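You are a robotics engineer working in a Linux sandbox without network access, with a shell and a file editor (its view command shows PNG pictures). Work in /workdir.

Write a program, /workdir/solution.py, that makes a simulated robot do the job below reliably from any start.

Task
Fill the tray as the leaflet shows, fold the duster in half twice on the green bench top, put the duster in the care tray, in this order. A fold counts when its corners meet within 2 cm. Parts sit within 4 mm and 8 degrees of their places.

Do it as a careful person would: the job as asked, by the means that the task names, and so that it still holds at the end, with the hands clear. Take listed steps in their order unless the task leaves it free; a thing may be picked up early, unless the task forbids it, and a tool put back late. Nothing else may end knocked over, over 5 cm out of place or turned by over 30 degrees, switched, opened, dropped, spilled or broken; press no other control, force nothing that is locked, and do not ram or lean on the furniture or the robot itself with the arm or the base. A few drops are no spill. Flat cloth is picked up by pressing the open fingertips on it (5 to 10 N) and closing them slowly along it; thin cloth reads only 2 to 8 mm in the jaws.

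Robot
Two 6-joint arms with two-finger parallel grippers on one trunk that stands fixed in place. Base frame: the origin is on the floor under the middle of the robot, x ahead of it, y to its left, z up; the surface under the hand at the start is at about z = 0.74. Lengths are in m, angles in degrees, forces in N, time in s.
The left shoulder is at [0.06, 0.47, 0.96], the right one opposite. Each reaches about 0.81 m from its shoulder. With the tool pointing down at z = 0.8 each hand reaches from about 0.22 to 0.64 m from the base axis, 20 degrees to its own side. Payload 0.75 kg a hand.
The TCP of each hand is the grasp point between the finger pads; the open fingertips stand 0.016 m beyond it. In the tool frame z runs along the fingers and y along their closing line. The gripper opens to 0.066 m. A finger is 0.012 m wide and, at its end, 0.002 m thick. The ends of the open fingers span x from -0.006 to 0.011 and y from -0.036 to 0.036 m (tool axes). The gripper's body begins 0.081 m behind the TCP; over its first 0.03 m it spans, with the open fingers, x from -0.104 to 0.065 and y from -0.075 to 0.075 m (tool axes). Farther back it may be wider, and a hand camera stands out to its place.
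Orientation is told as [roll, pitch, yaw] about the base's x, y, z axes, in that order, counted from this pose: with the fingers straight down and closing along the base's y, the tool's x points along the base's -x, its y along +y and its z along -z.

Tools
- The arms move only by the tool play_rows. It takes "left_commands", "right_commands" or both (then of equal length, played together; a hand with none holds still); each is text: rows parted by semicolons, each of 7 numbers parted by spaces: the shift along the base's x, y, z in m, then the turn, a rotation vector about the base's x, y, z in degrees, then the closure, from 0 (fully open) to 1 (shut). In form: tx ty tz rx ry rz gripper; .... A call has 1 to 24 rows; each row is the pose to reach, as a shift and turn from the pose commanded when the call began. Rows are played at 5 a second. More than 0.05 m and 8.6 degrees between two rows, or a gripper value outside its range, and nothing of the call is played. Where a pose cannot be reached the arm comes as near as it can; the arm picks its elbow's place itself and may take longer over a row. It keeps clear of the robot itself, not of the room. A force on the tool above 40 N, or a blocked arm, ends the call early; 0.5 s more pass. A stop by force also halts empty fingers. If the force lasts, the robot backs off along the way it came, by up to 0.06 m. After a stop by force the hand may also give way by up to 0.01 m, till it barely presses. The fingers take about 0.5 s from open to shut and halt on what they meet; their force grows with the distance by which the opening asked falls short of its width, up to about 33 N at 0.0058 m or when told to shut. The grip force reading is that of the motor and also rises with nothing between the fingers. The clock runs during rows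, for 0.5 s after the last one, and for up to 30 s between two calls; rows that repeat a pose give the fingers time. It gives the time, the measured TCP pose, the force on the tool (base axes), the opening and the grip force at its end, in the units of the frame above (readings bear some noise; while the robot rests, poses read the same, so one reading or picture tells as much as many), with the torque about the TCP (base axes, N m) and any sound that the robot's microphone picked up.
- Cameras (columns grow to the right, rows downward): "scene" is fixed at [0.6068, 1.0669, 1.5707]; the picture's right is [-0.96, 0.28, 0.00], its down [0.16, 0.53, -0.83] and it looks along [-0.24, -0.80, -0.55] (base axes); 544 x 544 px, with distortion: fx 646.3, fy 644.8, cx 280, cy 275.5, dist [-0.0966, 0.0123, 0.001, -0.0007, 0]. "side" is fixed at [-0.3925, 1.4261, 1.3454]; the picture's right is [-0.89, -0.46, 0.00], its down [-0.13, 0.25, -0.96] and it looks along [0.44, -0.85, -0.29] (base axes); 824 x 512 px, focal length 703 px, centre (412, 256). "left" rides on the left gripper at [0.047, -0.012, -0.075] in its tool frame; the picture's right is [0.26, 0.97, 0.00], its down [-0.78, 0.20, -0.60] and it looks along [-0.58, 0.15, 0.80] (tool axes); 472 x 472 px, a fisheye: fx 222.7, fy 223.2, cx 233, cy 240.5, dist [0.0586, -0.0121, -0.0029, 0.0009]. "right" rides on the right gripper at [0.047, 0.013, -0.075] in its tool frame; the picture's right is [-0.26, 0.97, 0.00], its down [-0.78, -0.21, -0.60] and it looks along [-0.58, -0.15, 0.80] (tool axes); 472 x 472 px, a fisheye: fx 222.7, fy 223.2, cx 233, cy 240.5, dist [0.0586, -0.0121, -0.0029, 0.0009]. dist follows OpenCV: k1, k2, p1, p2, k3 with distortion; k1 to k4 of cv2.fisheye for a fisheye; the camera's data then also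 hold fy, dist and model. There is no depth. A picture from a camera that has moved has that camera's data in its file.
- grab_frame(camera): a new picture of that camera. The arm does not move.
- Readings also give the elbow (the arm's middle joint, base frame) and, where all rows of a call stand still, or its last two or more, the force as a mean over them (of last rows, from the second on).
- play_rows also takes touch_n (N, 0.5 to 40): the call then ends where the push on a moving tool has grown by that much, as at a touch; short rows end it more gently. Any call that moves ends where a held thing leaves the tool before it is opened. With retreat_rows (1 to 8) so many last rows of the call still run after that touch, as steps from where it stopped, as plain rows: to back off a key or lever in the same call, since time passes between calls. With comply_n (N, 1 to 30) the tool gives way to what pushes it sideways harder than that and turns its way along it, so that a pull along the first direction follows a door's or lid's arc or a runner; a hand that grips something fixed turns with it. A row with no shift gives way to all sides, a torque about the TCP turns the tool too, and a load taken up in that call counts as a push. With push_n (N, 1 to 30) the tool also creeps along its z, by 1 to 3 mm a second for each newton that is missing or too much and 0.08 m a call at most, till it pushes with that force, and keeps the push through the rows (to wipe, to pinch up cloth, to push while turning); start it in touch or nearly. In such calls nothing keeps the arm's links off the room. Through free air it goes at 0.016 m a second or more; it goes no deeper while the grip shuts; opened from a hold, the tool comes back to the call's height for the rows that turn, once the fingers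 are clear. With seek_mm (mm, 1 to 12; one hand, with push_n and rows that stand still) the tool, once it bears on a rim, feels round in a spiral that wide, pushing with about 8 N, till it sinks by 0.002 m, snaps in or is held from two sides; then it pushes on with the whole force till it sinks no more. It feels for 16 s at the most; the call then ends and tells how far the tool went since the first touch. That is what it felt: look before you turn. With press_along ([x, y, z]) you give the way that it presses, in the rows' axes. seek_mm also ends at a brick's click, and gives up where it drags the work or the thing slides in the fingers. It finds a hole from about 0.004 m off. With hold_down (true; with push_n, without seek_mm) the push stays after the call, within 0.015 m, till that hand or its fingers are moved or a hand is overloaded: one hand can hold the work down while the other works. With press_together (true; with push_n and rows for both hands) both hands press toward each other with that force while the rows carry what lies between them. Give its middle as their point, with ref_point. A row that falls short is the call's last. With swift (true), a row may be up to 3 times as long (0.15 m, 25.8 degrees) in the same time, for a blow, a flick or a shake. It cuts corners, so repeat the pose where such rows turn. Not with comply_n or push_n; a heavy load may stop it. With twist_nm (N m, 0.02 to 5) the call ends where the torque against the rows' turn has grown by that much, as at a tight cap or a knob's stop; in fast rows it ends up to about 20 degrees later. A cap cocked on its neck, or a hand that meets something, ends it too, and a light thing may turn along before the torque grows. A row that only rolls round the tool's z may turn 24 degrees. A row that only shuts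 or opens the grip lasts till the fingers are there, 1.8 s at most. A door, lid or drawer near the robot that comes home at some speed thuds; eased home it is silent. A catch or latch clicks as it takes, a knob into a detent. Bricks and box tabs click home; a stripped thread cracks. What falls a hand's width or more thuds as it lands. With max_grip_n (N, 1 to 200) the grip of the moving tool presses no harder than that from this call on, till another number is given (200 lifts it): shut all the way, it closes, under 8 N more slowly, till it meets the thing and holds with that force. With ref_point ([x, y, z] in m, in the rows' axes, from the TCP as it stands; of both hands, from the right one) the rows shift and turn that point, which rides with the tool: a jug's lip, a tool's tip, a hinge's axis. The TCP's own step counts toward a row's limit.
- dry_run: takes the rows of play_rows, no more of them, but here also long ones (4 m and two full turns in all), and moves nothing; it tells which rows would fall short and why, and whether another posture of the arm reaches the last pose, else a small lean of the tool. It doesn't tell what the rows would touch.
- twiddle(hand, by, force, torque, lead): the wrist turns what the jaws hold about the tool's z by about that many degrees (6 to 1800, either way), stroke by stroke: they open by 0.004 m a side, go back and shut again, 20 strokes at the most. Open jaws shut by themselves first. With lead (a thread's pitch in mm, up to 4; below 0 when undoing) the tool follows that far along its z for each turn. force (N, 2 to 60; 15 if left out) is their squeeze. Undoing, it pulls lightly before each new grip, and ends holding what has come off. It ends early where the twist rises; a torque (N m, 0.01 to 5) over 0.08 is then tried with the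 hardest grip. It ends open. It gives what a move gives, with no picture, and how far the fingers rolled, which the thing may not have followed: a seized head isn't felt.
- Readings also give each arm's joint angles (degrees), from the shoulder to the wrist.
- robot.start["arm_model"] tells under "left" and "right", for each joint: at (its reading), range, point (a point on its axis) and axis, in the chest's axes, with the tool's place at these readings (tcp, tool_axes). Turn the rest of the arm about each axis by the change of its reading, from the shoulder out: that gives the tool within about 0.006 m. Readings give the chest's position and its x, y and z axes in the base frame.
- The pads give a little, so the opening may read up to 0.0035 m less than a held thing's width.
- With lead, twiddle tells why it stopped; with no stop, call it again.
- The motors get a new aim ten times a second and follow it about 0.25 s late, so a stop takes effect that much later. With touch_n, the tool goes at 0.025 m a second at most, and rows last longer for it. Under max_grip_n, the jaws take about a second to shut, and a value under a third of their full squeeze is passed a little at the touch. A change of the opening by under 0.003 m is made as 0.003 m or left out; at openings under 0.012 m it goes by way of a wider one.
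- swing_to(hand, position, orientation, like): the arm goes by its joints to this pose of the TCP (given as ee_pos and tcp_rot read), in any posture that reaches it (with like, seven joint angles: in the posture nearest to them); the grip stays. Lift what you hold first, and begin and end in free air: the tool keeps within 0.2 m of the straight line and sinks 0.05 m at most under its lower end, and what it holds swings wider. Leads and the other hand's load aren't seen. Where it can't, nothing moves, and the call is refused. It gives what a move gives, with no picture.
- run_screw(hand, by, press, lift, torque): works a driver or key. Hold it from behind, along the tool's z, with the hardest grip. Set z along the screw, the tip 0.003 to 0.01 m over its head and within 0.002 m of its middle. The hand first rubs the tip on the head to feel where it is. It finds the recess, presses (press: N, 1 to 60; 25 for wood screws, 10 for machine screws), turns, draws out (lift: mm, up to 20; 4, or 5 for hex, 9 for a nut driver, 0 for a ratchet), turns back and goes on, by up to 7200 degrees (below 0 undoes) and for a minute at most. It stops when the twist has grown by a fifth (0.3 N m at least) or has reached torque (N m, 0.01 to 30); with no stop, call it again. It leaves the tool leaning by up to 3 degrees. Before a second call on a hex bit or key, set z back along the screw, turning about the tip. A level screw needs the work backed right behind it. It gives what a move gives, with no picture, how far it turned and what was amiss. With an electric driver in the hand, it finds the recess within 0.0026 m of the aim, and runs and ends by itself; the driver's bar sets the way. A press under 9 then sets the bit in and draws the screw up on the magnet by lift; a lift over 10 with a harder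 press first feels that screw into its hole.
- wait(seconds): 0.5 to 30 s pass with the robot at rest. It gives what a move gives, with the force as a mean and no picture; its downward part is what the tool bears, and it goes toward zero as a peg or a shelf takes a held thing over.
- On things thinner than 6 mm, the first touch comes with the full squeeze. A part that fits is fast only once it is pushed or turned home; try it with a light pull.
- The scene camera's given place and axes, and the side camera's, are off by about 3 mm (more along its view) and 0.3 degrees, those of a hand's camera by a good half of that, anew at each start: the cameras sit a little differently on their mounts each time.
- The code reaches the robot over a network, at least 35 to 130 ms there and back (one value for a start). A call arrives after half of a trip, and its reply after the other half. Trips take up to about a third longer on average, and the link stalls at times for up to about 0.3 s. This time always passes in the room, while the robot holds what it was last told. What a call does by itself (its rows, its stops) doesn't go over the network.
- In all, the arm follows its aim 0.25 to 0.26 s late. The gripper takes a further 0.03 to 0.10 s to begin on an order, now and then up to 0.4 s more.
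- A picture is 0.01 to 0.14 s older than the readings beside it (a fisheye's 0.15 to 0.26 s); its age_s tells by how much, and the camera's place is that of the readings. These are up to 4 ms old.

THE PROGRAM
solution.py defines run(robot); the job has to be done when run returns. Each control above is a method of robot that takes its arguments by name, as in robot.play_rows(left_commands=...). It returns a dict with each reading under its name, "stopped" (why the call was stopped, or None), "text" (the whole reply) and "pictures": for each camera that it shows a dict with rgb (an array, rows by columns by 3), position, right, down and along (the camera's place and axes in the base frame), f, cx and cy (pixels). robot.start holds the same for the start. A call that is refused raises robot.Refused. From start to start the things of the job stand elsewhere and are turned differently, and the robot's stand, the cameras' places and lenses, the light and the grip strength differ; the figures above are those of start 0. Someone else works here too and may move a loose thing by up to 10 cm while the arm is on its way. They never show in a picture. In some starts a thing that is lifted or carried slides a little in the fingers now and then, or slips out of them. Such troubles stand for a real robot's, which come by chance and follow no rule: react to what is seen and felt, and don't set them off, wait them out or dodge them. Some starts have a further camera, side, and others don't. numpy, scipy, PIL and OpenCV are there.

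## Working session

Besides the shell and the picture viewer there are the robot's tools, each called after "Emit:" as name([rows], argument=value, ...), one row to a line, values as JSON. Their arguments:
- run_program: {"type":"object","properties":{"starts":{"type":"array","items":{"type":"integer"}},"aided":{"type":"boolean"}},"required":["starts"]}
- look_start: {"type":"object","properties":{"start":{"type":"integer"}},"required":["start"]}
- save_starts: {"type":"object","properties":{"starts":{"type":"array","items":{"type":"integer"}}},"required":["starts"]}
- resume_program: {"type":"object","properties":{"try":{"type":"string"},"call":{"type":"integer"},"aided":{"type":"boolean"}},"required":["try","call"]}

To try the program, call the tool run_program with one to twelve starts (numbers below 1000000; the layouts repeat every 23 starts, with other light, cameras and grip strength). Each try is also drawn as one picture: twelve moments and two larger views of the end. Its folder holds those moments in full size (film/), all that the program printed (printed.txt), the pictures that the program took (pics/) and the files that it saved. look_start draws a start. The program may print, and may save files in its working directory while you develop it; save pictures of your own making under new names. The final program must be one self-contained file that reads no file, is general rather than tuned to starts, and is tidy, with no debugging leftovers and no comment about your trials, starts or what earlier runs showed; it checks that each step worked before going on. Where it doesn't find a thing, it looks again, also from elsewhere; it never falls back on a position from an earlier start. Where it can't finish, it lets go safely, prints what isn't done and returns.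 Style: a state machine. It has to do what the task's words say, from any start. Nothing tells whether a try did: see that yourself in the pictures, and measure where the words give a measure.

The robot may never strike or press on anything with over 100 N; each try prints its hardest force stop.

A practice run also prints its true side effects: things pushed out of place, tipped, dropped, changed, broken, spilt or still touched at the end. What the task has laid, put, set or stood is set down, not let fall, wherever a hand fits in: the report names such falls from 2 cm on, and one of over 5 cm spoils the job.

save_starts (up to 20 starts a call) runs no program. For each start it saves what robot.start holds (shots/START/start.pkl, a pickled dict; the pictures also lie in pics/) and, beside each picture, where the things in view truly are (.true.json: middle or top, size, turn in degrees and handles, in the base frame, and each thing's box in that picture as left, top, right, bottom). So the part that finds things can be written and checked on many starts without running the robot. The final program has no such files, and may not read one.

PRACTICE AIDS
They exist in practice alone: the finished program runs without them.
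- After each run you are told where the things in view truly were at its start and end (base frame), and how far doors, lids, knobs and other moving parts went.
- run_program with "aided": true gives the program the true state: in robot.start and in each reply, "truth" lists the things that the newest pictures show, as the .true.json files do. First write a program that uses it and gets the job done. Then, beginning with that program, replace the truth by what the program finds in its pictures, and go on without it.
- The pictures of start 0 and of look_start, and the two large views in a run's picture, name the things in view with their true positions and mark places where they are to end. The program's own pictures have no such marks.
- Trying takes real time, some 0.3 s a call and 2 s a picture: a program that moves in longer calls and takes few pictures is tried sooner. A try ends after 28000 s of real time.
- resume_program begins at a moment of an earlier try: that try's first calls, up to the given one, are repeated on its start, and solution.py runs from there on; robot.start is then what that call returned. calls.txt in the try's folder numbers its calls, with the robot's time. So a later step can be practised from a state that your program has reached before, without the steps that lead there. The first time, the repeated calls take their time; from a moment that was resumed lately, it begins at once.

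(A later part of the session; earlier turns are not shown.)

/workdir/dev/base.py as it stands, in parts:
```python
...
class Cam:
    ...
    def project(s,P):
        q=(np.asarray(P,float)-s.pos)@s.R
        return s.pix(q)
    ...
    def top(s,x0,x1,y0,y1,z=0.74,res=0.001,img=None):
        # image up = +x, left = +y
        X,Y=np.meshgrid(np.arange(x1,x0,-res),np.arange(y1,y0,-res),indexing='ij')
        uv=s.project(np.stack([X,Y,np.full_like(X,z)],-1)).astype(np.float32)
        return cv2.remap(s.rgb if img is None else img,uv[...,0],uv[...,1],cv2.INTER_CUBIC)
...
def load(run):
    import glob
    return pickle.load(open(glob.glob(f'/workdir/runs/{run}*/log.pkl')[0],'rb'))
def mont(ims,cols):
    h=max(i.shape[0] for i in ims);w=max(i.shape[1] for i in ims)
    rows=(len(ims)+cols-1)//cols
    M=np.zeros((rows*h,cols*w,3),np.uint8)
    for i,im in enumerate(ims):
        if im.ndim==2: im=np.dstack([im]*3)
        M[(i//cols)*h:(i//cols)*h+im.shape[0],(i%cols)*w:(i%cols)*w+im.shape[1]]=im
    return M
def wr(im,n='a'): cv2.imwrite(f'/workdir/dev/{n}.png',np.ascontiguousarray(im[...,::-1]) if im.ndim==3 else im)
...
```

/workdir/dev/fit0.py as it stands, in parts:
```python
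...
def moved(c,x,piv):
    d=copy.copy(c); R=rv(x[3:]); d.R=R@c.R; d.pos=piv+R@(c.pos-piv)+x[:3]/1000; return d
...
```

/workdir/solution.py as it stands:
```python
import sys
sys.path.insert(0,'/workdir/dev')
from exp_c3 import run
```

View /workdir/dev/a.png

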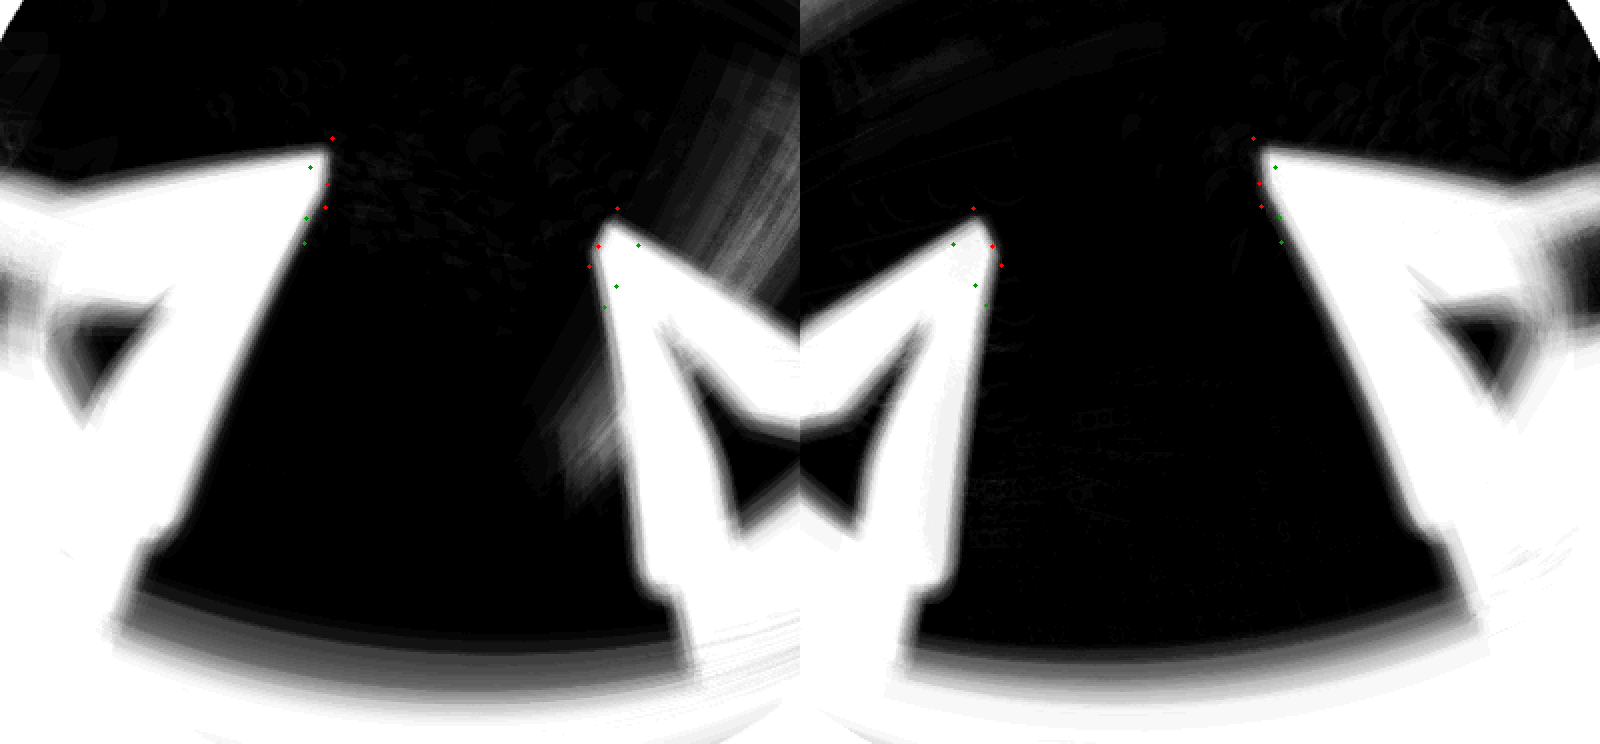

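```bash
cd /workdir; ls; ls dev runs; cat dev/base.py; cat dev/use.sh
```

```text
dev
pics
runs
shots
solution.py
start0
dev:
__pycache__
a.png
b.png
base.py
cl.py
exp_c1.py
exp_c2.py
exp_c3.py
exp_cal.py
fit0.pkl
fit0.py
fit1.py
m0.png
m1.png
m2.png
m3.png
mock.py
montage.py
show.py
use.sh

runs:
003_start0
004_start0
004_start10
004_start3
005_start0
005_start6
006_start0
006_start14
006_start3
006_start6
007_start0
007_start14
007_start3
008_start0
import numpy as np, cv2, pickle, time
from scipy.spatial.transform import Rotation as Rot
np.set_printoptions(precision=4,suppress=True,linewidth=200)
DOWN=np.diag([-1.,1,-1])
def rv(v): return Rot.from_rotvec(v,degrees=True).as_matrix()
def from_rpy(a): return Rot.from_euler('xyz',a,degrees=True).as_matrix()@DOWN
def to_rpy(R): return Rot.from_matrix(R@DOWN).as_euler('xyz',degrees=True)
def logR(R): return Rot.from_matrix(R).as_rotvec(degrees=True)
def tool(yaw=0,lean=0,lean_dir=0):
    d=np.radians(lean_dir)
    return rv(lean*np.array([np.sin(d),-np.cos(d),0]))@rv([0,0,yaw])@DOWN
class Cam:
    def __init__(s,p):
        s.rgb=p.get('rgb'); s.pos=np.array(p['position'],float)
        R=np.array([p['right'],p['down'],p['along']],float).T
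        u,_,vt=np.linalg.svd(R); s.R=u@vt
        s.f=np.array([p['f'],p.get('fy',p['f'])]); s.c=np.array([p['cx'],p['cy']])
        s.dist=np.array(p.get('dist',np.zeros(5)),float); s.fish=p.get('model')=='fisheye'
    def project(s,P):
        q=(np.asarray(P,float)-s.pos)@s.R
        return s.pix(q)
    def pix(s,q):
        x,y,z=q[...,0],q[...,1],q[...,2]; k=s.dist
        if s.fish:
            r=np.hypot(x,y)+1e-12; t=np.arctan2(r,z); t2=t*t
            g=t*(1+t2*(k[0]+t2*(k[1]+t2*(k[2]+t2*k[3]))))/r
            return np.stack([x*g,y*g],-1)*s.f+s.c
        x=x/z;y=y/z;r2=x*x+y*y;g=1+r2*(k[0]+r2*(k[1]+r2*k[4]))
        return np.stack([x*g+2*k[2]*x*y+k[3]*(r2+2*x*x),y*g+k[2]*(r2+2*y*y)+2*k[3]*x*y],-1)*s.f+s.c
    def dirs(s,uv):
        uv=np.asarray(uv,float); m=(uv-s.c)/s.f; k=s.dist
        if s.fish:
            d=np.linalg.norm(m,axis=-1)+1e-12; t=d.copy()
            for _ in range(8):
                t2=t*t; t=d/(1+t2*(k[0]+t2*(k[1]+t2*(k[2]+t2*k[3]))))
            return np.concatenate([m*(np.sin(t)/d)[...,None],np.cos(t)[...,None]],-1)
        n=cv2.undistortPoints(m.reshape(-1,1,2),np.eye(3),k).reshape(m.shape)
        q=np.concatenate([n,np.ones(n.shape[:-1]+(1,))],-1)
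        return q/np.linalg.norm(q,axis=-1,keepdims=True)
    def rays(s,uv): return s.dirs(uv)@s.R.T
    def ground(s,uv,z):
        d=s.rays(uv); return s.pos+d*((z-s.pos[2])/d[...,2])[...,None]
    def top(s,x0,x1,y0,y1,z=0.74,res=0.001,img=None):
        # image up = +x, left = +y
        X,Y=np.meshgrid(np.arange(x1,x0,-res),np.arange(y1,y0,-res),indexing='ij')
        uv=s.project(np.stack([X,Y,np.full_like(X,z)],-1)).astype(np.float32)
        return cv2.remap(s.rgb if img is None else img,uv[...,0],uv[...,1],cv2.INTER_CUBIC)
class Bot:
    def __init__(s,robot):
        s.r=robot; s.st=dict(robot.start); s.grip={'left':0.,'right':0.}; s.log=[]; s.truth=robot.start.get('truth')
        for h in s.grip:
            s.grip[h]=0. if s.st[h+'_gripper_width']>0.06 else 1.
    def call(s,name,**kw):
        r=getattr(s.r,name)(**kw)
        s.st.update({k:v for k,v in r.items() if k not in('pictures',)})
        if 'truth' in r: s.truth=r['truth']
        s.log.append((name,kw,r))
        return r
    def save(s,n='log.pkl'): pickle.dump((s.r.start,s.log),open(n,'wb'))
    def pos(s,h): return np.array(s.st[h+'_ee_pos'])
    def rot(s,h): return from_rpy(s.st[h+'_tcp_rot'])
    def width(s,h): return s.st[h+'_gripper_width']
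    def force(s,h): return np.array(s.st[h+'_ft_force'])
    def thing(s,n): return [t for t in s.truth if t['name']==n]
    def shot(s,c):
        r=s.call('grab_frame',camera=c); p=r['pictures'][c]
        r['readings']={k:v for k,v in s.st.items() if k not in ('pictures','truth','text')}
        return Cam(p)
    def move(s,step=0.04,turn=8,hold=0,rel=False,**kw):
        """left/right: list of (pos,R,grip); None keeps."""
        paths={h:kw.pop(h) for h in ('left','right') if h in kw}
        n=len(next(iter(paths.values())))
        cur={h:(s.pos(h),s.rot(h),s.grip[h]) for h in paths}; org=dict(cur)
        rows={h:[] for h in paths}
        for i in range(n):
            nxt={h:tuple(c if v is None else v for c,v in zip(cur[h],tuple(paths[h][i])+(None,)*3)) for h in paths}
            k=max(max(np.linalg.norm(np.array(nxt[h][0])-cur[h][0])/step,np.linalg.norm(logR(nxt[h][1]@cur[h][1].T))/turn) for h in paths)
            k=max(1,int(np.ceil(k)))
            for h in paths:
                a,b=cur[h],nxt[h]; w=logR(b[1]@a[1].T)
                for j in range(1,k+1):
                    t=j/k; rows[h].append((a[0]+t*(np.array(b[0])-a[0]),rv(t*w)@a[1],a[2]+t*(b[2]-a[2])))
                cur[h]=(np.array(b[0],float),b[1],b[2])
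        for h in paths: rows[h]+=[rows[h][-1]]*hold
        N=len(rows[h])
        for i in range(0,N,24):
            cmd={}
            for h in paths:
                ch=rows[h][i:i+24]
                cmd[h+'_commands']=';'.join(' '.join(f'{x:.5f}' for x in [*(p-org[h][0]),*logR(R@org[h][1].T),min(1,max(0,g))]) for p,R,g in ch)
                org[h]=ch[-1]; s.grip[h]=ch[-1][2]
            r=s.call('play_rows',**cmd,**kw)
            short=[k+': '+str(v) for k,v in r.items() if 'out of reach' in k]
            if short: print('   SHORT',short[0][:6],short[0][60:170])
            if r['stopped'] or short: break
        return r
    def go(s,h,p=None,R=None,g=None,**kw): return s.move(**{h:[(p,R,g)]},**kw)
    def by(s,h,d,**kw): return s.go(h,s.pos(h)+d,**kw)
def load(run):
    import glob
    return pickle.load(open(glob.glob(f'/workdir/runs/{run}*/log.pkl')[0],'rb'))
def mont(ims,cols):
    h=max(i.shape[0] for i in ims);w=max(i.shape[1] for i in ims)
    rows=(len(ims)+cols-1)//cols
    M=np.zeros((rows*h,cols*w,3),np.uint8)
    for i,im in enumerate(ims):
        if im.ndim==2: im=np.dstack([im]*3)
        M[(i//cols)*h:(i//cols)*h+im.shape[0],(i%cols)*w:(i%cols)*w+im.shape[1]]=im
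    return M
def wr(im,n='a'): cv2.imwrite(f'/workdir/dev/{n}.png',np.ascontiguousarray(im[...,::-1]) if im.ndim==3 else im)
SH={'left':np.array([0.06,0.47,0.96]),'right':np.array([0.06,-0.47,0.96])}
def reach_tool(h,p,yaw,lim=0.585):
    p=np.array(p,float); az=np.degrees(np.arctan2(*(p-SH[h])[1::-1]))
    for lean in range(0,80):
        R=tool(yaw,lean,az)
        if np.linalg.norm(p-0.2*R[:,2]-SH[h])<lim: break
    return R
def azim(h,p): return np.degrees(np.arctan2(p[1]-SH[h][1],p[0]-SH[h][0]))
#!/bin/sh
printf "import sys\nsys.path.insert(0,'/workdir/dev')\nfrom $1 import run\n" > /workdir/solution.py
```

```bash
cd /workdir; cat dev/fit0.py; cat dev/fit1.py; cat dev/cl.py
```

```text
from base import *
import copy
from scipy.optimize import least_squares
PROF={'wax tin':[(0.0,0.0255),(0.029,0.0265),(0.031,0.0255)],'cork sanding block':[(0,0.022),(0.031,0.022),(0.034,0.0195)],
 'filler stick':[(0,0.008),(0.042,0.008),(0.048,0.0062),(0.052,0.003)],'oil bottle':[(0,0.017),(0.053,0.017),(0.07,0.0105),(0.084,0.0105)]}
def benchness(rgb):
    f=cv2.GaussianBlur(rgb.astype(np.float32),(0,0),0.8)+8
    a=np.log(f[...,1]/f[...,0]); b=np.log(f[...,2]/f[...,1]); v=f[...,1]
    m=(a>0.12)&(b<-0.03)&(v>70)
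    b0=np.median(b[m])
    return np.clip((a-0.07)/0.06,0,1)*np.clip((0.16-abs(b-b0))/0.05,0,1)*np.clip((v-55)/15,0,1)
def samp(im,uv):
    sh=uv.shape[:-1]; uv=uv.reshape(sh[0],-1,2).astype(np.float32)
    o=cv2.remap(im,uv[...,0],uv[...,1],cv2.INTER_LINEAR)
    return o.reshape(sh+im.shape[2:])
def search(img,bn,uv,n,L):
    s=np.arange(-L-3,L+3.01,0.5); t=n[:,::-1]*[1,-1]
    q=uv[:,None]+s[None,:,None]*n[:,None]
    pr=sum(samp(img,q+k*t[:,None]) for k in(-1,0,1))/3; B=samp(bn,q)
    g=np.linalg.norm(pr[:,8:-4]-pr[:,4:-8],axis=2)
    ins=pr[:,:-12].max(2)>45
    sc=np.minimum(g,25+0.2*g)*B[:,12:]*(1-B[:,:-12])*ins*np.exp(-0.5*(s[6:-6]/L)**2)
    i=sc.argmax(1); ok=(sc.max(1)>8)&(i>1)&(i<sc.shape[1]-2)
    i=np.clip(i,2,sc.shape[1]-3); r=np.arange(len(i))[:,None]; idx=i[:,None]+np.arange(-2,3)
    w=g[r,idx]; w=(w-w.min(1,keepdims=True))+1e-6
    d=(w*s[6:-6][idx]).sum(1)/w.sum(1)
    return d,ok
def outline(c,name,xy,N=28):
    a=np.linspace(0,2*np.pi,72,endpoint=False); pr=np.array(PROF[name])
    P=np.concatenate([np.stack([xy[0]+r*np.cos(a),xy[1]+r*np.sin(a),np.full_like(a,0.74+z)],1) for z,r in pr])
    z=np.array([*xy,0.76])-c.pos; z/=np.linalg.norm(z); x=np.cross(z,[1,0.2,0]); x/=np.linalg.norm(x); y=np.cross(z,x)
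    d=P-c.pos; m=np.stack([d@x,d@y],1)/(d@z)[:,None]
    h=cv2.convexHull((m*1000).astype(np.float32),returnPoints=False)[:,0]; h=np.append(h,h[0])
    l=np.append(0,np.cumsum(np.linalg.norm(np.diff(m[h],axis=0),axis=1)))
    f=lambda t:np.stack([np.interp(t%l[-1],l,P[h,k]) for k in range(3)],1)
    t=np.linspace(0,l[-1],N,endpoint=False); Q=f(t); e=l[-1]/150
    T=c.project(f(t+e))-c.project(f(t-e)); n=T[:,::-1]*[1,-1]; n/=np.linalg.norm(n,axis=1,keepdims=True)
    n*=np.sign(((c.project(Q)-c.project(Q.mean(0)))*n).sum(1))[:,None]
    return Q,n
def line(c,A,B,out,N):
    t=np.linspace(0.03,0.97,N)[:,None]; Q=A+t*(B-A); u=c.project(Q)
    T=c.project(Q+0.001*(B-A))-u; n=T[:,::-1]*[1,-1]; n/=np.linalg.norm(n,axis=1,keepdims=True)
    n*=np.sign(((c.project(Q+0.002*out)-u)*n).sum(1))[:,None]
    return Q,n
def model(c,truth):
    o=[]
    for t in truth:
        if t['name'] in PROF: o.append(outline(c,t['name'],t['centre'][:2]))
        if t['name']=='care tray' and 'top' in t:
            C=np.array([t['top'][0]+0.037,t['top'][1],0.74]); hs=np.array([0.152,0.116,0])
            for ax in (0,1):
                for sg in(-1,1):
                    out=np.eye(3)[ax]*sg; al=np.eye(3)[1-ax]*hs[1-ax]; M=C+out*hs[ax]
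                    if (c.pos-M)@out<0: M=M+[0,0,0.03]
                    o.append(line(c,M-al,M+al,out,30))
        if t['name']=='green bench top':
            C=np.array(t['top']);
            o.append(line(c,C+[-0.38,-0.64,0],C+[-0.38,0.64,0],np.array([1.,0,0])*-1,60)); o[-1]=(o[-1][0],-o[-1][1])
    Q=np.concatenate([x[0] for x in o]); n=np.concatenate([x[1] for x in o])
    u=c.project(Q); k=(np.linalg.norm(u-c.c,axis=1)<245)&(u.min(1)>6)&(u.max(1)<465)&(((Q-c.pos)@c.R[:,2])>0)
    return Q[k],n[k]
def moved(c,x,piv):
    d=copy.copy(c); R=rv(x[3:]); d.R=R@c.R; d.pos=piv+R@(c.pos-piv)+x[:3]/1000; return d
def fit(c,truth,piv,x0):
    img=c.rgb.astype(np.float32); bn=benchness(c.rgb); x=np.array(x0,float)
    for L in (16,12,8,8,5,4,3,3):
        d=moved(c,x,piv); Q,n=model(d,truth)
        u=d.project(Q); off,ok=search(img,bn,u,n,L); tg=(u+off[:,None]*n)[ok]; Q=Q[ok]; n=n[ok]
        if len(Q)<20: return None
        f=lambda x:np.r_[((moved(c,x,piv).project(Q)-tg)*n).sum(1),(x-x0)/np.r_[20,20,20,6,6,6]*(L/3)]
        r=least_squares(f,x,loss='cauchy',f_scale=L/4); x=r.x
    e=r.fun[:-6]; cov=np.linalg.inv(r.jac.T@r.jac)
    return x,np.sqrt(np.diag(cov)),(abs(e)<1).sum(),np.median(abs(e)),(Q,tg,n)
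if __name__=='__main__':
  import sys
  np.set_printoptions(precision=1,suppress=True,linewidth=200,formatter={'float':lambda v:f'{v:6.1f}'})
  res={}
  for run in sys.argv[1:]:
    st,log=load(run); ims=[]; res[run]=[]
    for n,k,r in log:
        if n!='grab_frame' or k['camera']=='scene': continue
        h=k['camera']; c=Cam(r['pictures'][h]); piv=np.array(r['readings'][h+'_ee_pos'])
        o=fit(c,st['truth'],piv,np.zeros(6))
        if o is None: continue
        im=c.rgb.copy()
        Q,_=model(moved(c,o[0],piv),st['truth'])
        for u in moved(c,o[0],piv).project(Q): cv2.circle(im,tuple(np.int32(u*8)),6,(255,0,0),-1,cv2.LINE_AA,3)
        ims.append(im); res[run].append((h,r['readings'],o))
        if run==sys.argv[1]: print(h[0],piv*100,np.array(r['readings'][h+'_tcp_rot']),'err',o[0],'sd',o[1][[2,3]],o[2],round(o[3],2))
    wr(mont(ims[::4],4))
  pickle.dump(res,open('fit0.pkl','wb'))
from fit0 import *
np.set_printoptions(precision=1,suppress=True,linewidth=200,formatter={'float':lambda v:f'{v:5.1f}'})
res=pickle.load(open('fit0.pkl','rb'))
def chain(am,q):
    R=np.eye(3); t=np.zeros(3); ax=[];pt=[]
    for i in (0,1,3,4,5,6):
        a=np.array(am['axis'][i]); p=np.array(am['point'][i]); ax.append(R@a); pt.append(R@p+t)
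        Ri=rv(a*(q[i]-am['at'][i])); t=t+R@(p-Ri@p); R=R@Ri
    return np.array(ax),np.array(pt)+[0,0,0.96],R@am['tcp']+t+[0,0,0.96]
for run,L in res.items():
    st,log=load(run)
    for h in ('left','right'):
        S=[(rd,o) for hh,rd,o in L if hh==h and o[3]<0.45]
        A=[];Y=[];W=[]
        for rd,o in S:
            ax,pt,tcp=chain(st['arm_model'][h],rd[h+'_joint angles']); p=np.array(rd[h+'_ee_pos']); R=from_rpy(rd[h+'_tcp_rot'])
            J=np.vstack([np.cross(ax,p-pt).T*1000*np.pi/180,ax.T])
            T=np.block([[R,np.zeros((3,3))],[np.zeros((3,3)),R]])
            c=np.cross(np.eye(3),p-pt[1]).T*1000*np.pi/180
            B=np.block([[np.eye(3),c],[np.zeros((3,3)),np.eye(3)]])
            g=np.array([np.cross(pt[4]-pt[i],[0,0,-1])@ax[i] for i in(1,2)]+[np.cross(p-pt[i],[0,0,-1])@ax[i] for i in(3,4)])
            A.append(np.hstack([J,T,B,J[:,1:5]*g])); Y.append(o[0]); W.append(1/np.hypot(o[1]*0.4,[.5,.5,.5,.1,.1,.1]))
        A=np.array(A);Y=np.array(Y);W=np.array(W)
        print(run,h,len(S),'mean',Y.mean(0),'sd',Y.std(0))
        for name,sig in (('joint',[3]*6+[1e-3]*16),('joint+tool',[3]*6+[10]*3+[2]*3+[1e-3]*10),('all',[3]*6+[10]*3+[2]*3+[5]*3+[1]*3+[3]*4),):
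            M=np.vstack([(A*W[...,None]).reshape(-1,22),np.diag(1/np.array(sig))]); y=np.r_[(Y*W).ravel(),np.zeros(22)]
            x=np.linalg.lstsq(M,y,rcond=None)[0]; e=Y-A@x
            print('  ',name.ljust(10),'res',e.std(0),'|',x[:6],x[6:12],*((x[12:18],x[18:]) if name=='all' else ()))
from base import *
PARTS=('wax tin','oil bottle','cork sanding block','filler stick')
def unit(v): v=np.array(v,float); return v/np.linalg.norm(v)
def P3(p,z): return np.array([p[0],p[1],z])
def fit_tool(h,p,cdir,lim=0.59):
    """closing line along cdir (deg), lean about it only if enough, else toward the shoulder"""
    az=azim(h,p); yaw=cdir-90
    yaw=az+(yaw-az+90)%180-90
    for lean in range(0,50):
        R=tool(yaw,lean,yaw)
        if np.linalg.norm(p-0.2*R[:,2]-SH[h])<lim: return R
    return reach_tool(h,p,az)
class CB(Bot):
    def dus(b,tag='',cam='scene'):
        b.shot(cam); d=b.thing('duster')
        if d:
            c=np.array(d[0]['own_corners']); b.d=d[0]
            print(f"{b.st['clock']:.0f}",tag,' '.join('(%d %d %d)'%tuple(x) for x in c*1000),d[0]['lies_open'],d[0]['top_z']); return c
        print(tag,'not seen')
    def rep(b,t,h='left'): print('  ',t,h[0],b.pos(h),b.force(h),b.width(h),(b.st['stopped'] or '')[:60])
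    def clear(b):
        parts=[t for t in b.truth if t['name'] in PARTS]
        b.go('right',[0.3,-0.4,1.0],tool(0))
        for k,t in enumerate(sorted(parts,key=lambda t:-t["foot_top_z"][1])):
            p=P3(t['centre'],max(0.765,t['foot_top_z'][1]-0.01)); R=reach_tool('left',p,azim('left',p))
            b.go('left',P3(p,0.87),R,0,step=0.049,hold=1); b.go('left',p,R,hold=1); b.move(left=[(None,None,1)])
            b.move(left=[(P3(p,0.9),),([0.3+0.05*k,0.80,0.9],tool(0)),([0.3+0.05*k,0.80,0.8],)],step=0.049); b.move(left=[(None,None,0)]); b.by("left",[0,0,0.08])
    def pinch(b,spec,opening=0.04,push=6):
        """spec: hand->(xy,cdir)"""
        g=1-opening/0.066; T={}
        for h,(p,cd) in spec.items():
            p=P3(p,0.756); T[h]=(p,fit_tool(h,p,cd))
        b.move(**{h:[(P3(b.pos(h),max(0.86,b.pos(h)[2])),None,g),(p+[0,0,0.08],R,g)] for h,(p,R) in T.items()},hold=1)
        b.move(**{h:[(p+[0,0,0.03],R)] for h,(p,R) in T.items()},hold=2)
        for h,(p,R) in T.items():
            b.go(h,p+[0,0,0.012],R,hold=2,step=0.01)
            b.go(h,p-[0,0,0.025],R,touch_n=4,step=0.005)
            b.shot(h)
            for k in range(3):
                r=b.move(**{h:[(None,None,x) for x in np.linspace(1-b.width(h)/0.066,1,9)[1:]]},push_n=push,hold=1)
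                if not r['stopped']: break
            b.rep('pinched',h)
            b.by(h,[0,0,0.018],hold=1)
        return T
    def letgo(b,hs,g=0.6):
        b.move(**{h:[(None,None,g)] for h in hs},hold=2)
        b.move(**{h:[(b.pos(h)+[0,0,0.1],)] for h in hs},step=0.02)
    def view(b,tag,c=(0.42,0.02)):
        b.move(left=[([c[0]-0.02,c[1]+0.13,1.05],tool(0,-10,0),0)],right=[([c[0]-0.02,c[1]-0.13,1.05],tool(0,-10,0),0)],hold=2)
        b.shot('right'); return b.dus(tag,'left')
def ang(v): return np.degrees(np.arctan2(v[1],v[0]))
```

View /workdir/start0/pics/000_scene.png

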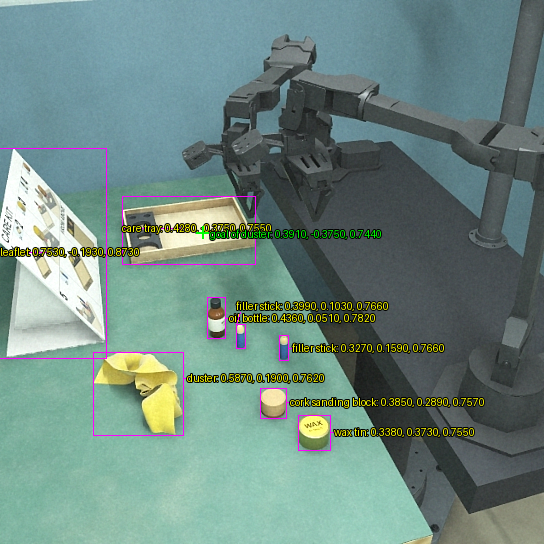

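```bash
cd /workdir; cat shots/0/pics/*scene*.true.json 2>/dev/null | head -c 3500; ls shots/0 shots/0/pics; cat dev/exp_cal.py; python3 -c "
import pickle
s=pickle.load(open('shots/0/start.pkl','rb')); print(s['arm_model']); print(s.keys())"
```

```text
{"time_s": 0.0, "things": [{"name": "wax tin", "centre": [0.338, 0.373, 0.755], "size": [0.053, 0.053, 0.031], "yaw": -179.0, "tilt": 0, "foot_top_z": [0.74, 0.771], "box": [298, 415, 330, 450]}, {"name": "oil bottle", "centre": [0.436, 0.051, 0.782], "size": [0.034, 0.034, 0.084], "yaw": -117.0, "tilt": 0, "foot_top_z": [0.74, 0.824], "box": [207, 297, 225, 338]}, {"name": "cork sanding block", "centre": [0.385, 0.289, 0.757], "size": [0.044, 0.044, 0.034], "yaw": -34.0, "tilt": 0, "foot_top_z": [0.74, 0.774], "box": [260, 388, 286, 418]}, {"name": "filler stick", "centre": [0.327, 0.159, 0.766], "size": [0.016, 0.016, 0.052], "yaw": 64.0, "tilt": 0, "foot_top_z": [0.74, 0.792], "box": [279, 335, 288, 360]}, {"name": "filler stick", "centre": [0.399, 0.103, 0.766], "size": [0.016, 0.016, 0.052], "yaw": 143.0, "tilt": 0, "foot_top_z": [0.74, 0.792], "box": [236, 324, 245, 348]}, {"name": "duster", "centre": [0.587, 0.19, 0.762], "corners": [[0.542, 0.256, 0.741], [0.594, 0.102, 0.76], [0.689, 0.135, 0.741], [0.561, 0.305, 0.745]], "top_z": 0.805, "own_corners": [[0.561, 0.305, 0.745], [0.565, 0.2, 0.741], [0.689, 0.135, 0.741], [0.544, 0.22, 0.779]], "lies_open": 0.2, "box": [93, 352, 183, 435]}, {"name": "green bench top", "top": [0.608, -0.05, 0.74], "size": [1.28, 0.74], "yaw": -90.0}, {"name": "care tray", "top": [0.391, -0.375, 0.744], "size": [0.22, 0.218], "yaw": -90.0}, {"name": "care tray", "centre": [0.428, -0.375, 0.755], "size": [0.232, 0.304, 0.03], "yaw": -90.0, "tilt": 0, "foot_top_z": [0.74, 0.77], "box":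 [122, 196, 255, 264]}, {"name": "leaflet", "centre": [0.753, -0.193, 0.873], "size": [0.42, 0.193, 0.265], "yaw": -91.0, "tilt": 0, "foot_top_z": [0.74, 1.005], "box": [-3, 148, 106, 358]}]}shots/0:
pics
start.pkl

shots/0/pics:
000_left.json
000_left.png
000_left.true.json
000_right.json
000_right.png
000_right.true.json
000_scene.json
000_scene.png
000_scene.true.json
000_side.json
000_side.png
000_side.true.json
from base import *
def run(robot):
    b=Bot(robot)
    rng=np.random.default_rng(1)
    tray=[t for t in b.truth if t['name']=='care tray'][0]['top']
    by=tray[1]+0.325
    def sweep(h,pts):
        sh=np.array([0.06,0.47 if h=='left' else -0.47,0.96])
        for p in pts:
            p=np.array(p)
            az=np.degrees(np.arctan2(p[1]-sh[1],p[0]-sh[0]))
            R=tool(az*0.5+rng.uniform(-40,40),rng.uniform(-20,10),az+rng.uniform(-30,30))
            l=0
            while np.linalg.norm(p-0.2*R[:,2]-sh)>0.59:
                R=tool(0,3,az)@DOWN@R
            b.go(h,p,R,hold=2)
            b.shot(h)
    b.go('right',[0.3,-0.4,1.0],tool(0))
    sweep('left',[[rng.uniform(.33,.52),rng.uniform(.05,.4),rng.uniform(.87,1.0)] for i in range(22)])
    b.go('left',[0.25,0.6,1.05],tool(0))
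    sweep('right',[[rng.uniform(.35,.52),rng.uniform(tray[1]-.1,tray[1]+.1),rng.uniform(.85,.98)] for i in range(11)]+[[rng.uniform(.3,.45),rng.uniform(-.15,.1),rng.uniform(.88,.98)] for i in range(11)])
    b.shot('scene')
    b.save()
{'left': {'at': [49.81, 4.29, 0.0, 80.49, 0.08, 96.14, 49.66], 'range': [[-175.0, 175.0], [-104.0, 70.0], [0.0, 0.0], [2.0, 178.0], [-175.0, 175.0], [-105.0, 126.0], [-175.0, 175.0]], 'point': [[0.06, 0.47, -0.048], [0.06, 0.47, 0.0], [0.06, 0.47, 0.0], [0.1128, 0.4075, 0.2947], [0.2413, 0.2553, 0.3129], [0.3056, 0.1793, 0.322], [0.3044, 0.1804, 0.2173]], 'axis': [[0.0, 0.0, -1.0], [0.7639, 0.6453, 0.0], [0.0, 0.0, 0.0], [0.7639, 0.6453, 0.0], [-0.6426, 0.7608, -0.091], [0.764, 0.6452, -0.0014], [0.0114, -0.0113, 0.9999]], 'slides': [False, False, False, False, False, False, False], 'tcp': [0.3034, 0.1815, 0.1223], 'tool_axes': [[-0.9999, 0.0019, 0.0106], [0.002, 0.9999, 0.0112], [-0.0106, 0.0113, -0.9999]]}, 'right': {'at': [55.59, 33.53, 0.0, 56.62, 0.14, 90.82, 55.24], 'range': [[-175.0, 175.0], [-104.0, 70.0], [0.0, 0.0], [2.0, 178.0], [-175.0, 175.0], [-105.0, 126.0], [-175.0, 175.0]], 'point': [[0.06, -0.47, -0.0481], [0.06, -0.47, 0.0], [0.06, -0.47, 0.0], [0.1817, -0.2923, 0.2172], [0.2947, -0.1273, 0.2167], [0.3512, -0.0448, 0.2164], [0.35, -0.0462, 0.1117]], 'axis': [[0.0, 0.0, 1.0], [-0.825, 0.5651, 0.0], [0.0, 0.0, 0.0], [-0.825, 0.5651, 0.0], [0.5651, 0.825, -0.0025], [-0.825, 0.5651, 0.0024], [-0.0116, -0.0126, -0.9999]], 'slides': [False, False, False, False, False, False, False], 'tcp': [0.349, -0.0474, 0.0167], 'tool_axes': [[-0.9999, -0.0052, 0.0108], [-0.0053, 0.9999, -0.0125], [-0.0108, -0.0126, -0.9999]]}}
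dict_keys(['stopped', 'text', 'clock', 'left_ee_pos', 'left_tcp_rot', 'left_ft_force', 'left_torque', 'left_gripper_width', 'left_gripper_force', 'left_joint angles', 'left_elbow', 'right_ee_pos', 'right_tcp_rot', 'right_ft_force', 'right_torque', 'right_gripper_width', 'right_gripper_force', 'right_joint angles', 'right_elbow', 'chest position', 'chest axes', 'pictures', 'arm_model'])
```

```bash
cd /workdir/dev; cat > t1.py <<'E'
from fit0 import *
res=pickle.load(open('fit0.pkl','rb'))
ims=[]
for run in res:
    st,log=load(run)
    tr=[t for t in st['truth'] if t['name']=='care tray'][0]
    C=np.array([tr['top'][0]+0.037,tr['top'][1],0.74])
    for n,k,r in log:
        if n!='grab_frame' or k['camera']!='right': continue
        c=Cam(r['pictures']['right']); p=np.array(r['readings']['right_ee_pos'])
        u=c.project(C+[0.11,0,0.01]); d=np.linalg.norm(c.pos-C-[0.11,0,0])
        if d<0.33 and u[1]<260: ims.append(c.rgb); print(run,p,r['readings']['right_tcp_rot'],d)
wr(mont(ims[:9],3))
E
python3 t1.py
```

```text
004_start3 [ 0.515  -0.3219  0.9495] [-9.3, 9.9, -21.0] 0.3057593171106975
004_start3 [ 0.4813 -0.355   0.9627] [1.3, -2.5, -1.6] 0.3161895950217211
004_start3 [ 0.4659 -0.3712  0.8723] [0.2, -3.4, 35.5] 0.23853743940941424
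004_start3 [ 0.432  -0.4331  0.8578] [0.0, -2.4, -14.0] 0.24656135139149443
004_start3 [ 0.4302 -0.321   0.884 ] [5.3, -5.7, -23.2] 0.2774177535775243
004_start3 [ 0.4823 -0.3683  0.8777] [2.6, 3.5, 28.0] 0.23759404453815755
004_start3 [ 0.5164 -0.395   0.8879] [-12.3, 8.4, -32.8] 0.22919114293532372
004_start3 [ 0.4982 -0.4488  0.9376] [-5.5, 14.9, 5.9] 0.2951213140388204
004_start3 [ 0.378 -0.4    0.886] [-1.9, 3.9, -21.2] 0.29610714277099087
004_start3 [ 0.4592 -0.3357  0.9239] [-7.3, 12.5, -27.3] 0.291593501299326
004_start10 [ 0.5155 -0.521   0.9504] [-6.7, 11.2, -33.3] 0.3076831649603209
004_start10 [ 0.4816 -0.5548  0.9624] [0.4, -2.3, -14.9] 0.31645291908908035
004_start10 [ 0.4659 -0.5743  0.8728] [-0.2, -3.2, 22.0] 0.24069142070294072
004_start10 [ 0.432  -0.6313  0.8571] [-1.2, -2.1, -28.7] 0.239578984888074
004_start10 [ 0.4363 -0.5193  0.8883] [4.2, -7.9, -38.4] 0.277667679069783
004_start10 [ 0.4795 -0.5685  0.8745] [3.1, 2.9, 15.3] 0.23676378523752323
004_start10 [ 0.5147 -0.5944  0.8869] [-10.4, 11.4, -45.4] 0.2296892465919987
004_start10 [ 0.4952 -0.6522  0.9332] [-1.6, 16.6, -6.2] 0.29236626002327964
004_start10 [ 0.3816 -0.5946  0.8903] [-0.8, 4.0, -38.3] 0.2923487472181128
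004_start10 [ 0.4579 -0.5368  0.9096] [-4.8, 15.3, -41.0] 0.2777072199277505
004_start0 [ 0.5145 -0.3232  0.9477] [-9.1, 9.7, -21.2] 0.30350741341851944
004_start0 [ 0.4819 -0.3541  0.9648] [1.0, -2.2, -1.6] 0.31831526824832007
004_start0 [ 0.467  -0.3741  0.8735] [0.5, -3.4, 35.5] 0.23942652317569163
004_start0 [ 0.4308 -0.4312  0.8582] [-0.5, -2.3, -13.9] 0.24698916980305025
004_start0 [ 0.4339 -0.3221  0.8844] [5.5, -6.0, -23.4] 0.2751269706880807
004_start0 [ 0.4811 -0.3668  0.8775] [2.6, 3.1, 28.3] 0.23752848250262532
004_start0 [ 0.514  -0.3953  0.8876] [-12.3, 8.8, -33.0] 0.22936876422041425
004_start0 [ 0.4969 -0.4484  0.9378] [-5.5, 15.2, 6.0] 0.29560248645774284
004_start0 [ 0.3828 -0.3964  0.8863] [-2.2, 4.1, -21.4] 0.29297887295844394
004_start0 [ 0.4586 -0.3358  0.92  ] [-7.5, 12.8, -27.4] 0.28811506381999535
```

View /workdir/dev/a.png

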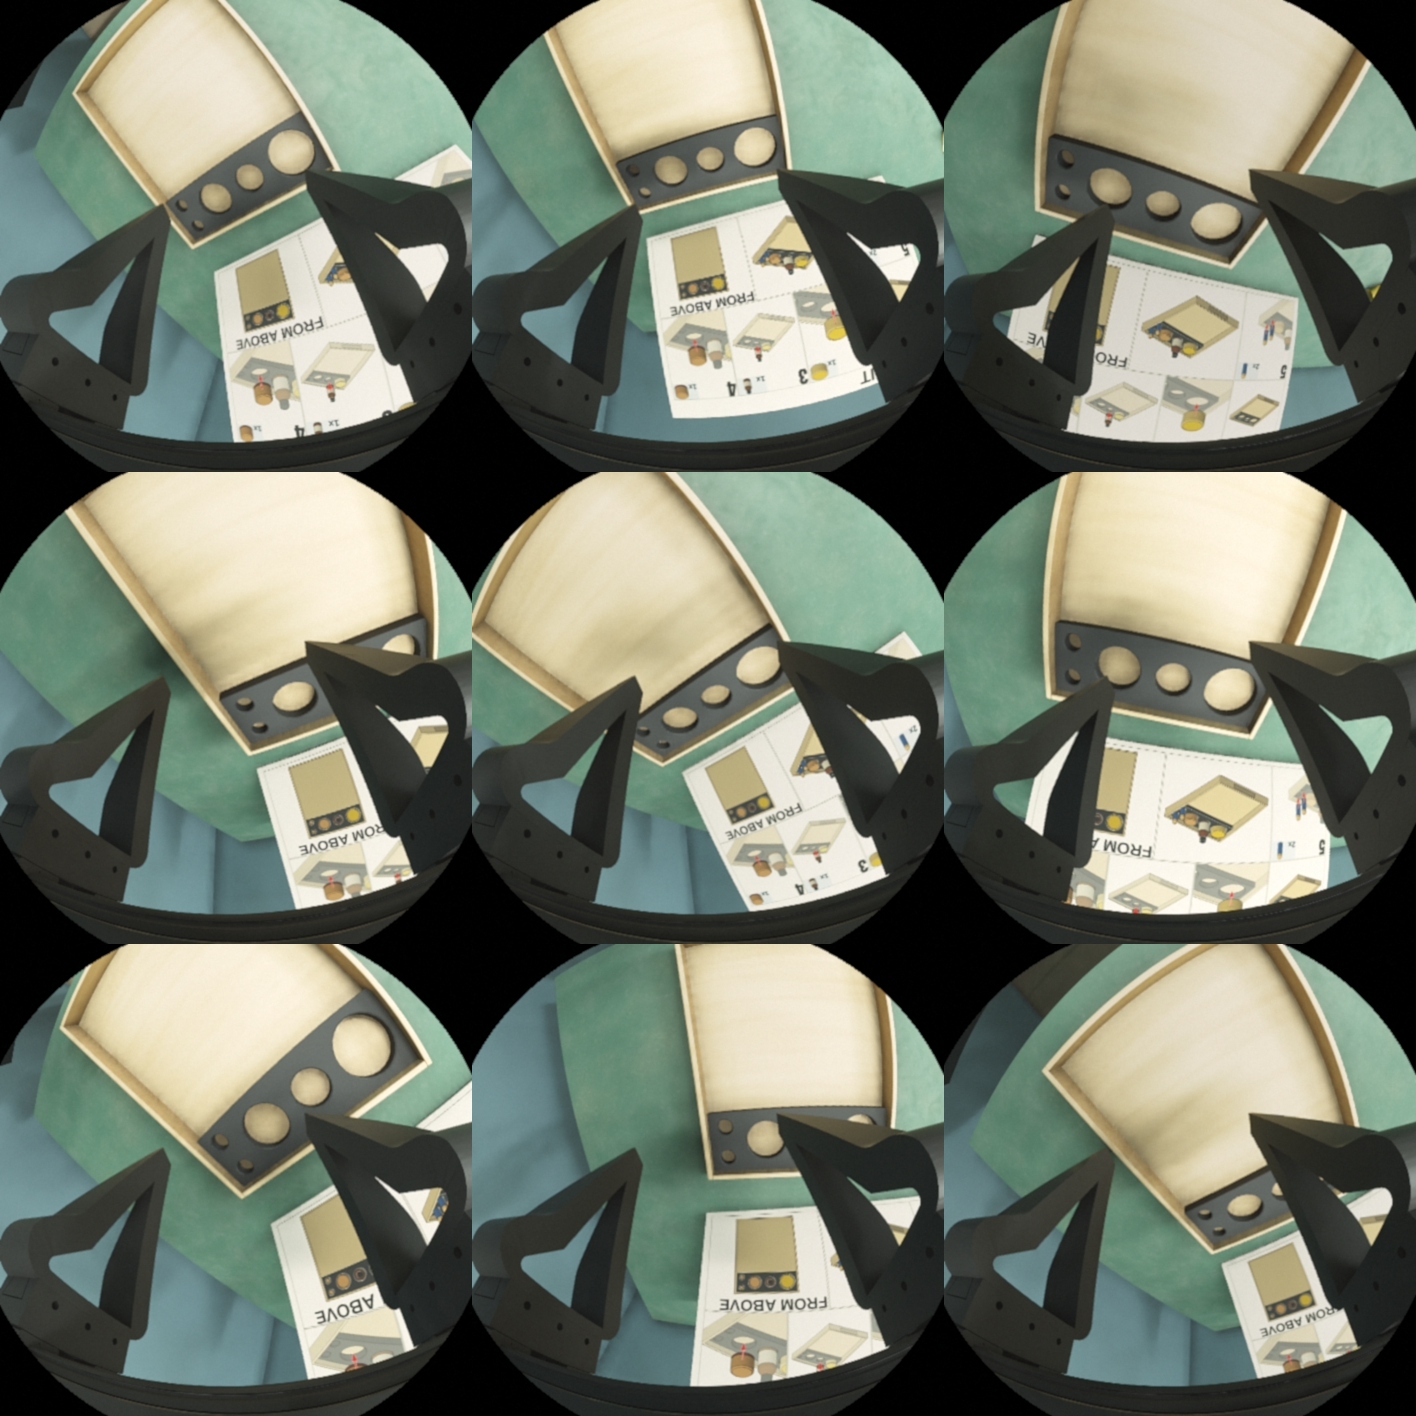

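```bash
cd /workdir/dev; cat > t1.py <<'E'
from fit0 import *
res=pickle.load(open('fit0.pkl','rb'))
S=[]
for run in res:
    st,log=load(run)
    tr=[t for t in st['truth'] if t['name']=='care tray'][0]
    C=np.array([tr['top'][0]+0.037,tr['top'][1],0.74])
    for n,k,r in log:
        if n!='grab_frame' or k['camera']!='right': continue
        c=Cam(r['pictures']['right']); p=np.array(r['readings']['right_ee_pos'])
        o=[o for h,rd,o in res[run] if h=='right' and rd['right_ee_pos']==r['readings']['right_ee_pos']]
        if not o or o[0][3]>0.35: continue
        c=moved(c,o[0][0],p)
        u=c.project(C+[0.11,0,0.01]); d=np.linalg.norm(c.pos-C-[0.11,0,0])
        if d<0.33 and u[1]<260: S.append((c,C)); 
pickle.dump(S,open('trayviews.pkl','wb'))
print(len(S))
ims=[]
for z in (0.004,0.012,0.016,0.020):
    T=np.array([c.top(C[0]+0.05,C[0]+0.17,C[1]-0.13,C[1]+0.13,0.74+z,0.0004) for c,C in S])
    ims.append(np.clip((np.median(T,0)/255)**0.6*255,0,255).astype(np.uint8))
wr(mont(ims,2))
E
python3 t1.py
```

```text
31
```

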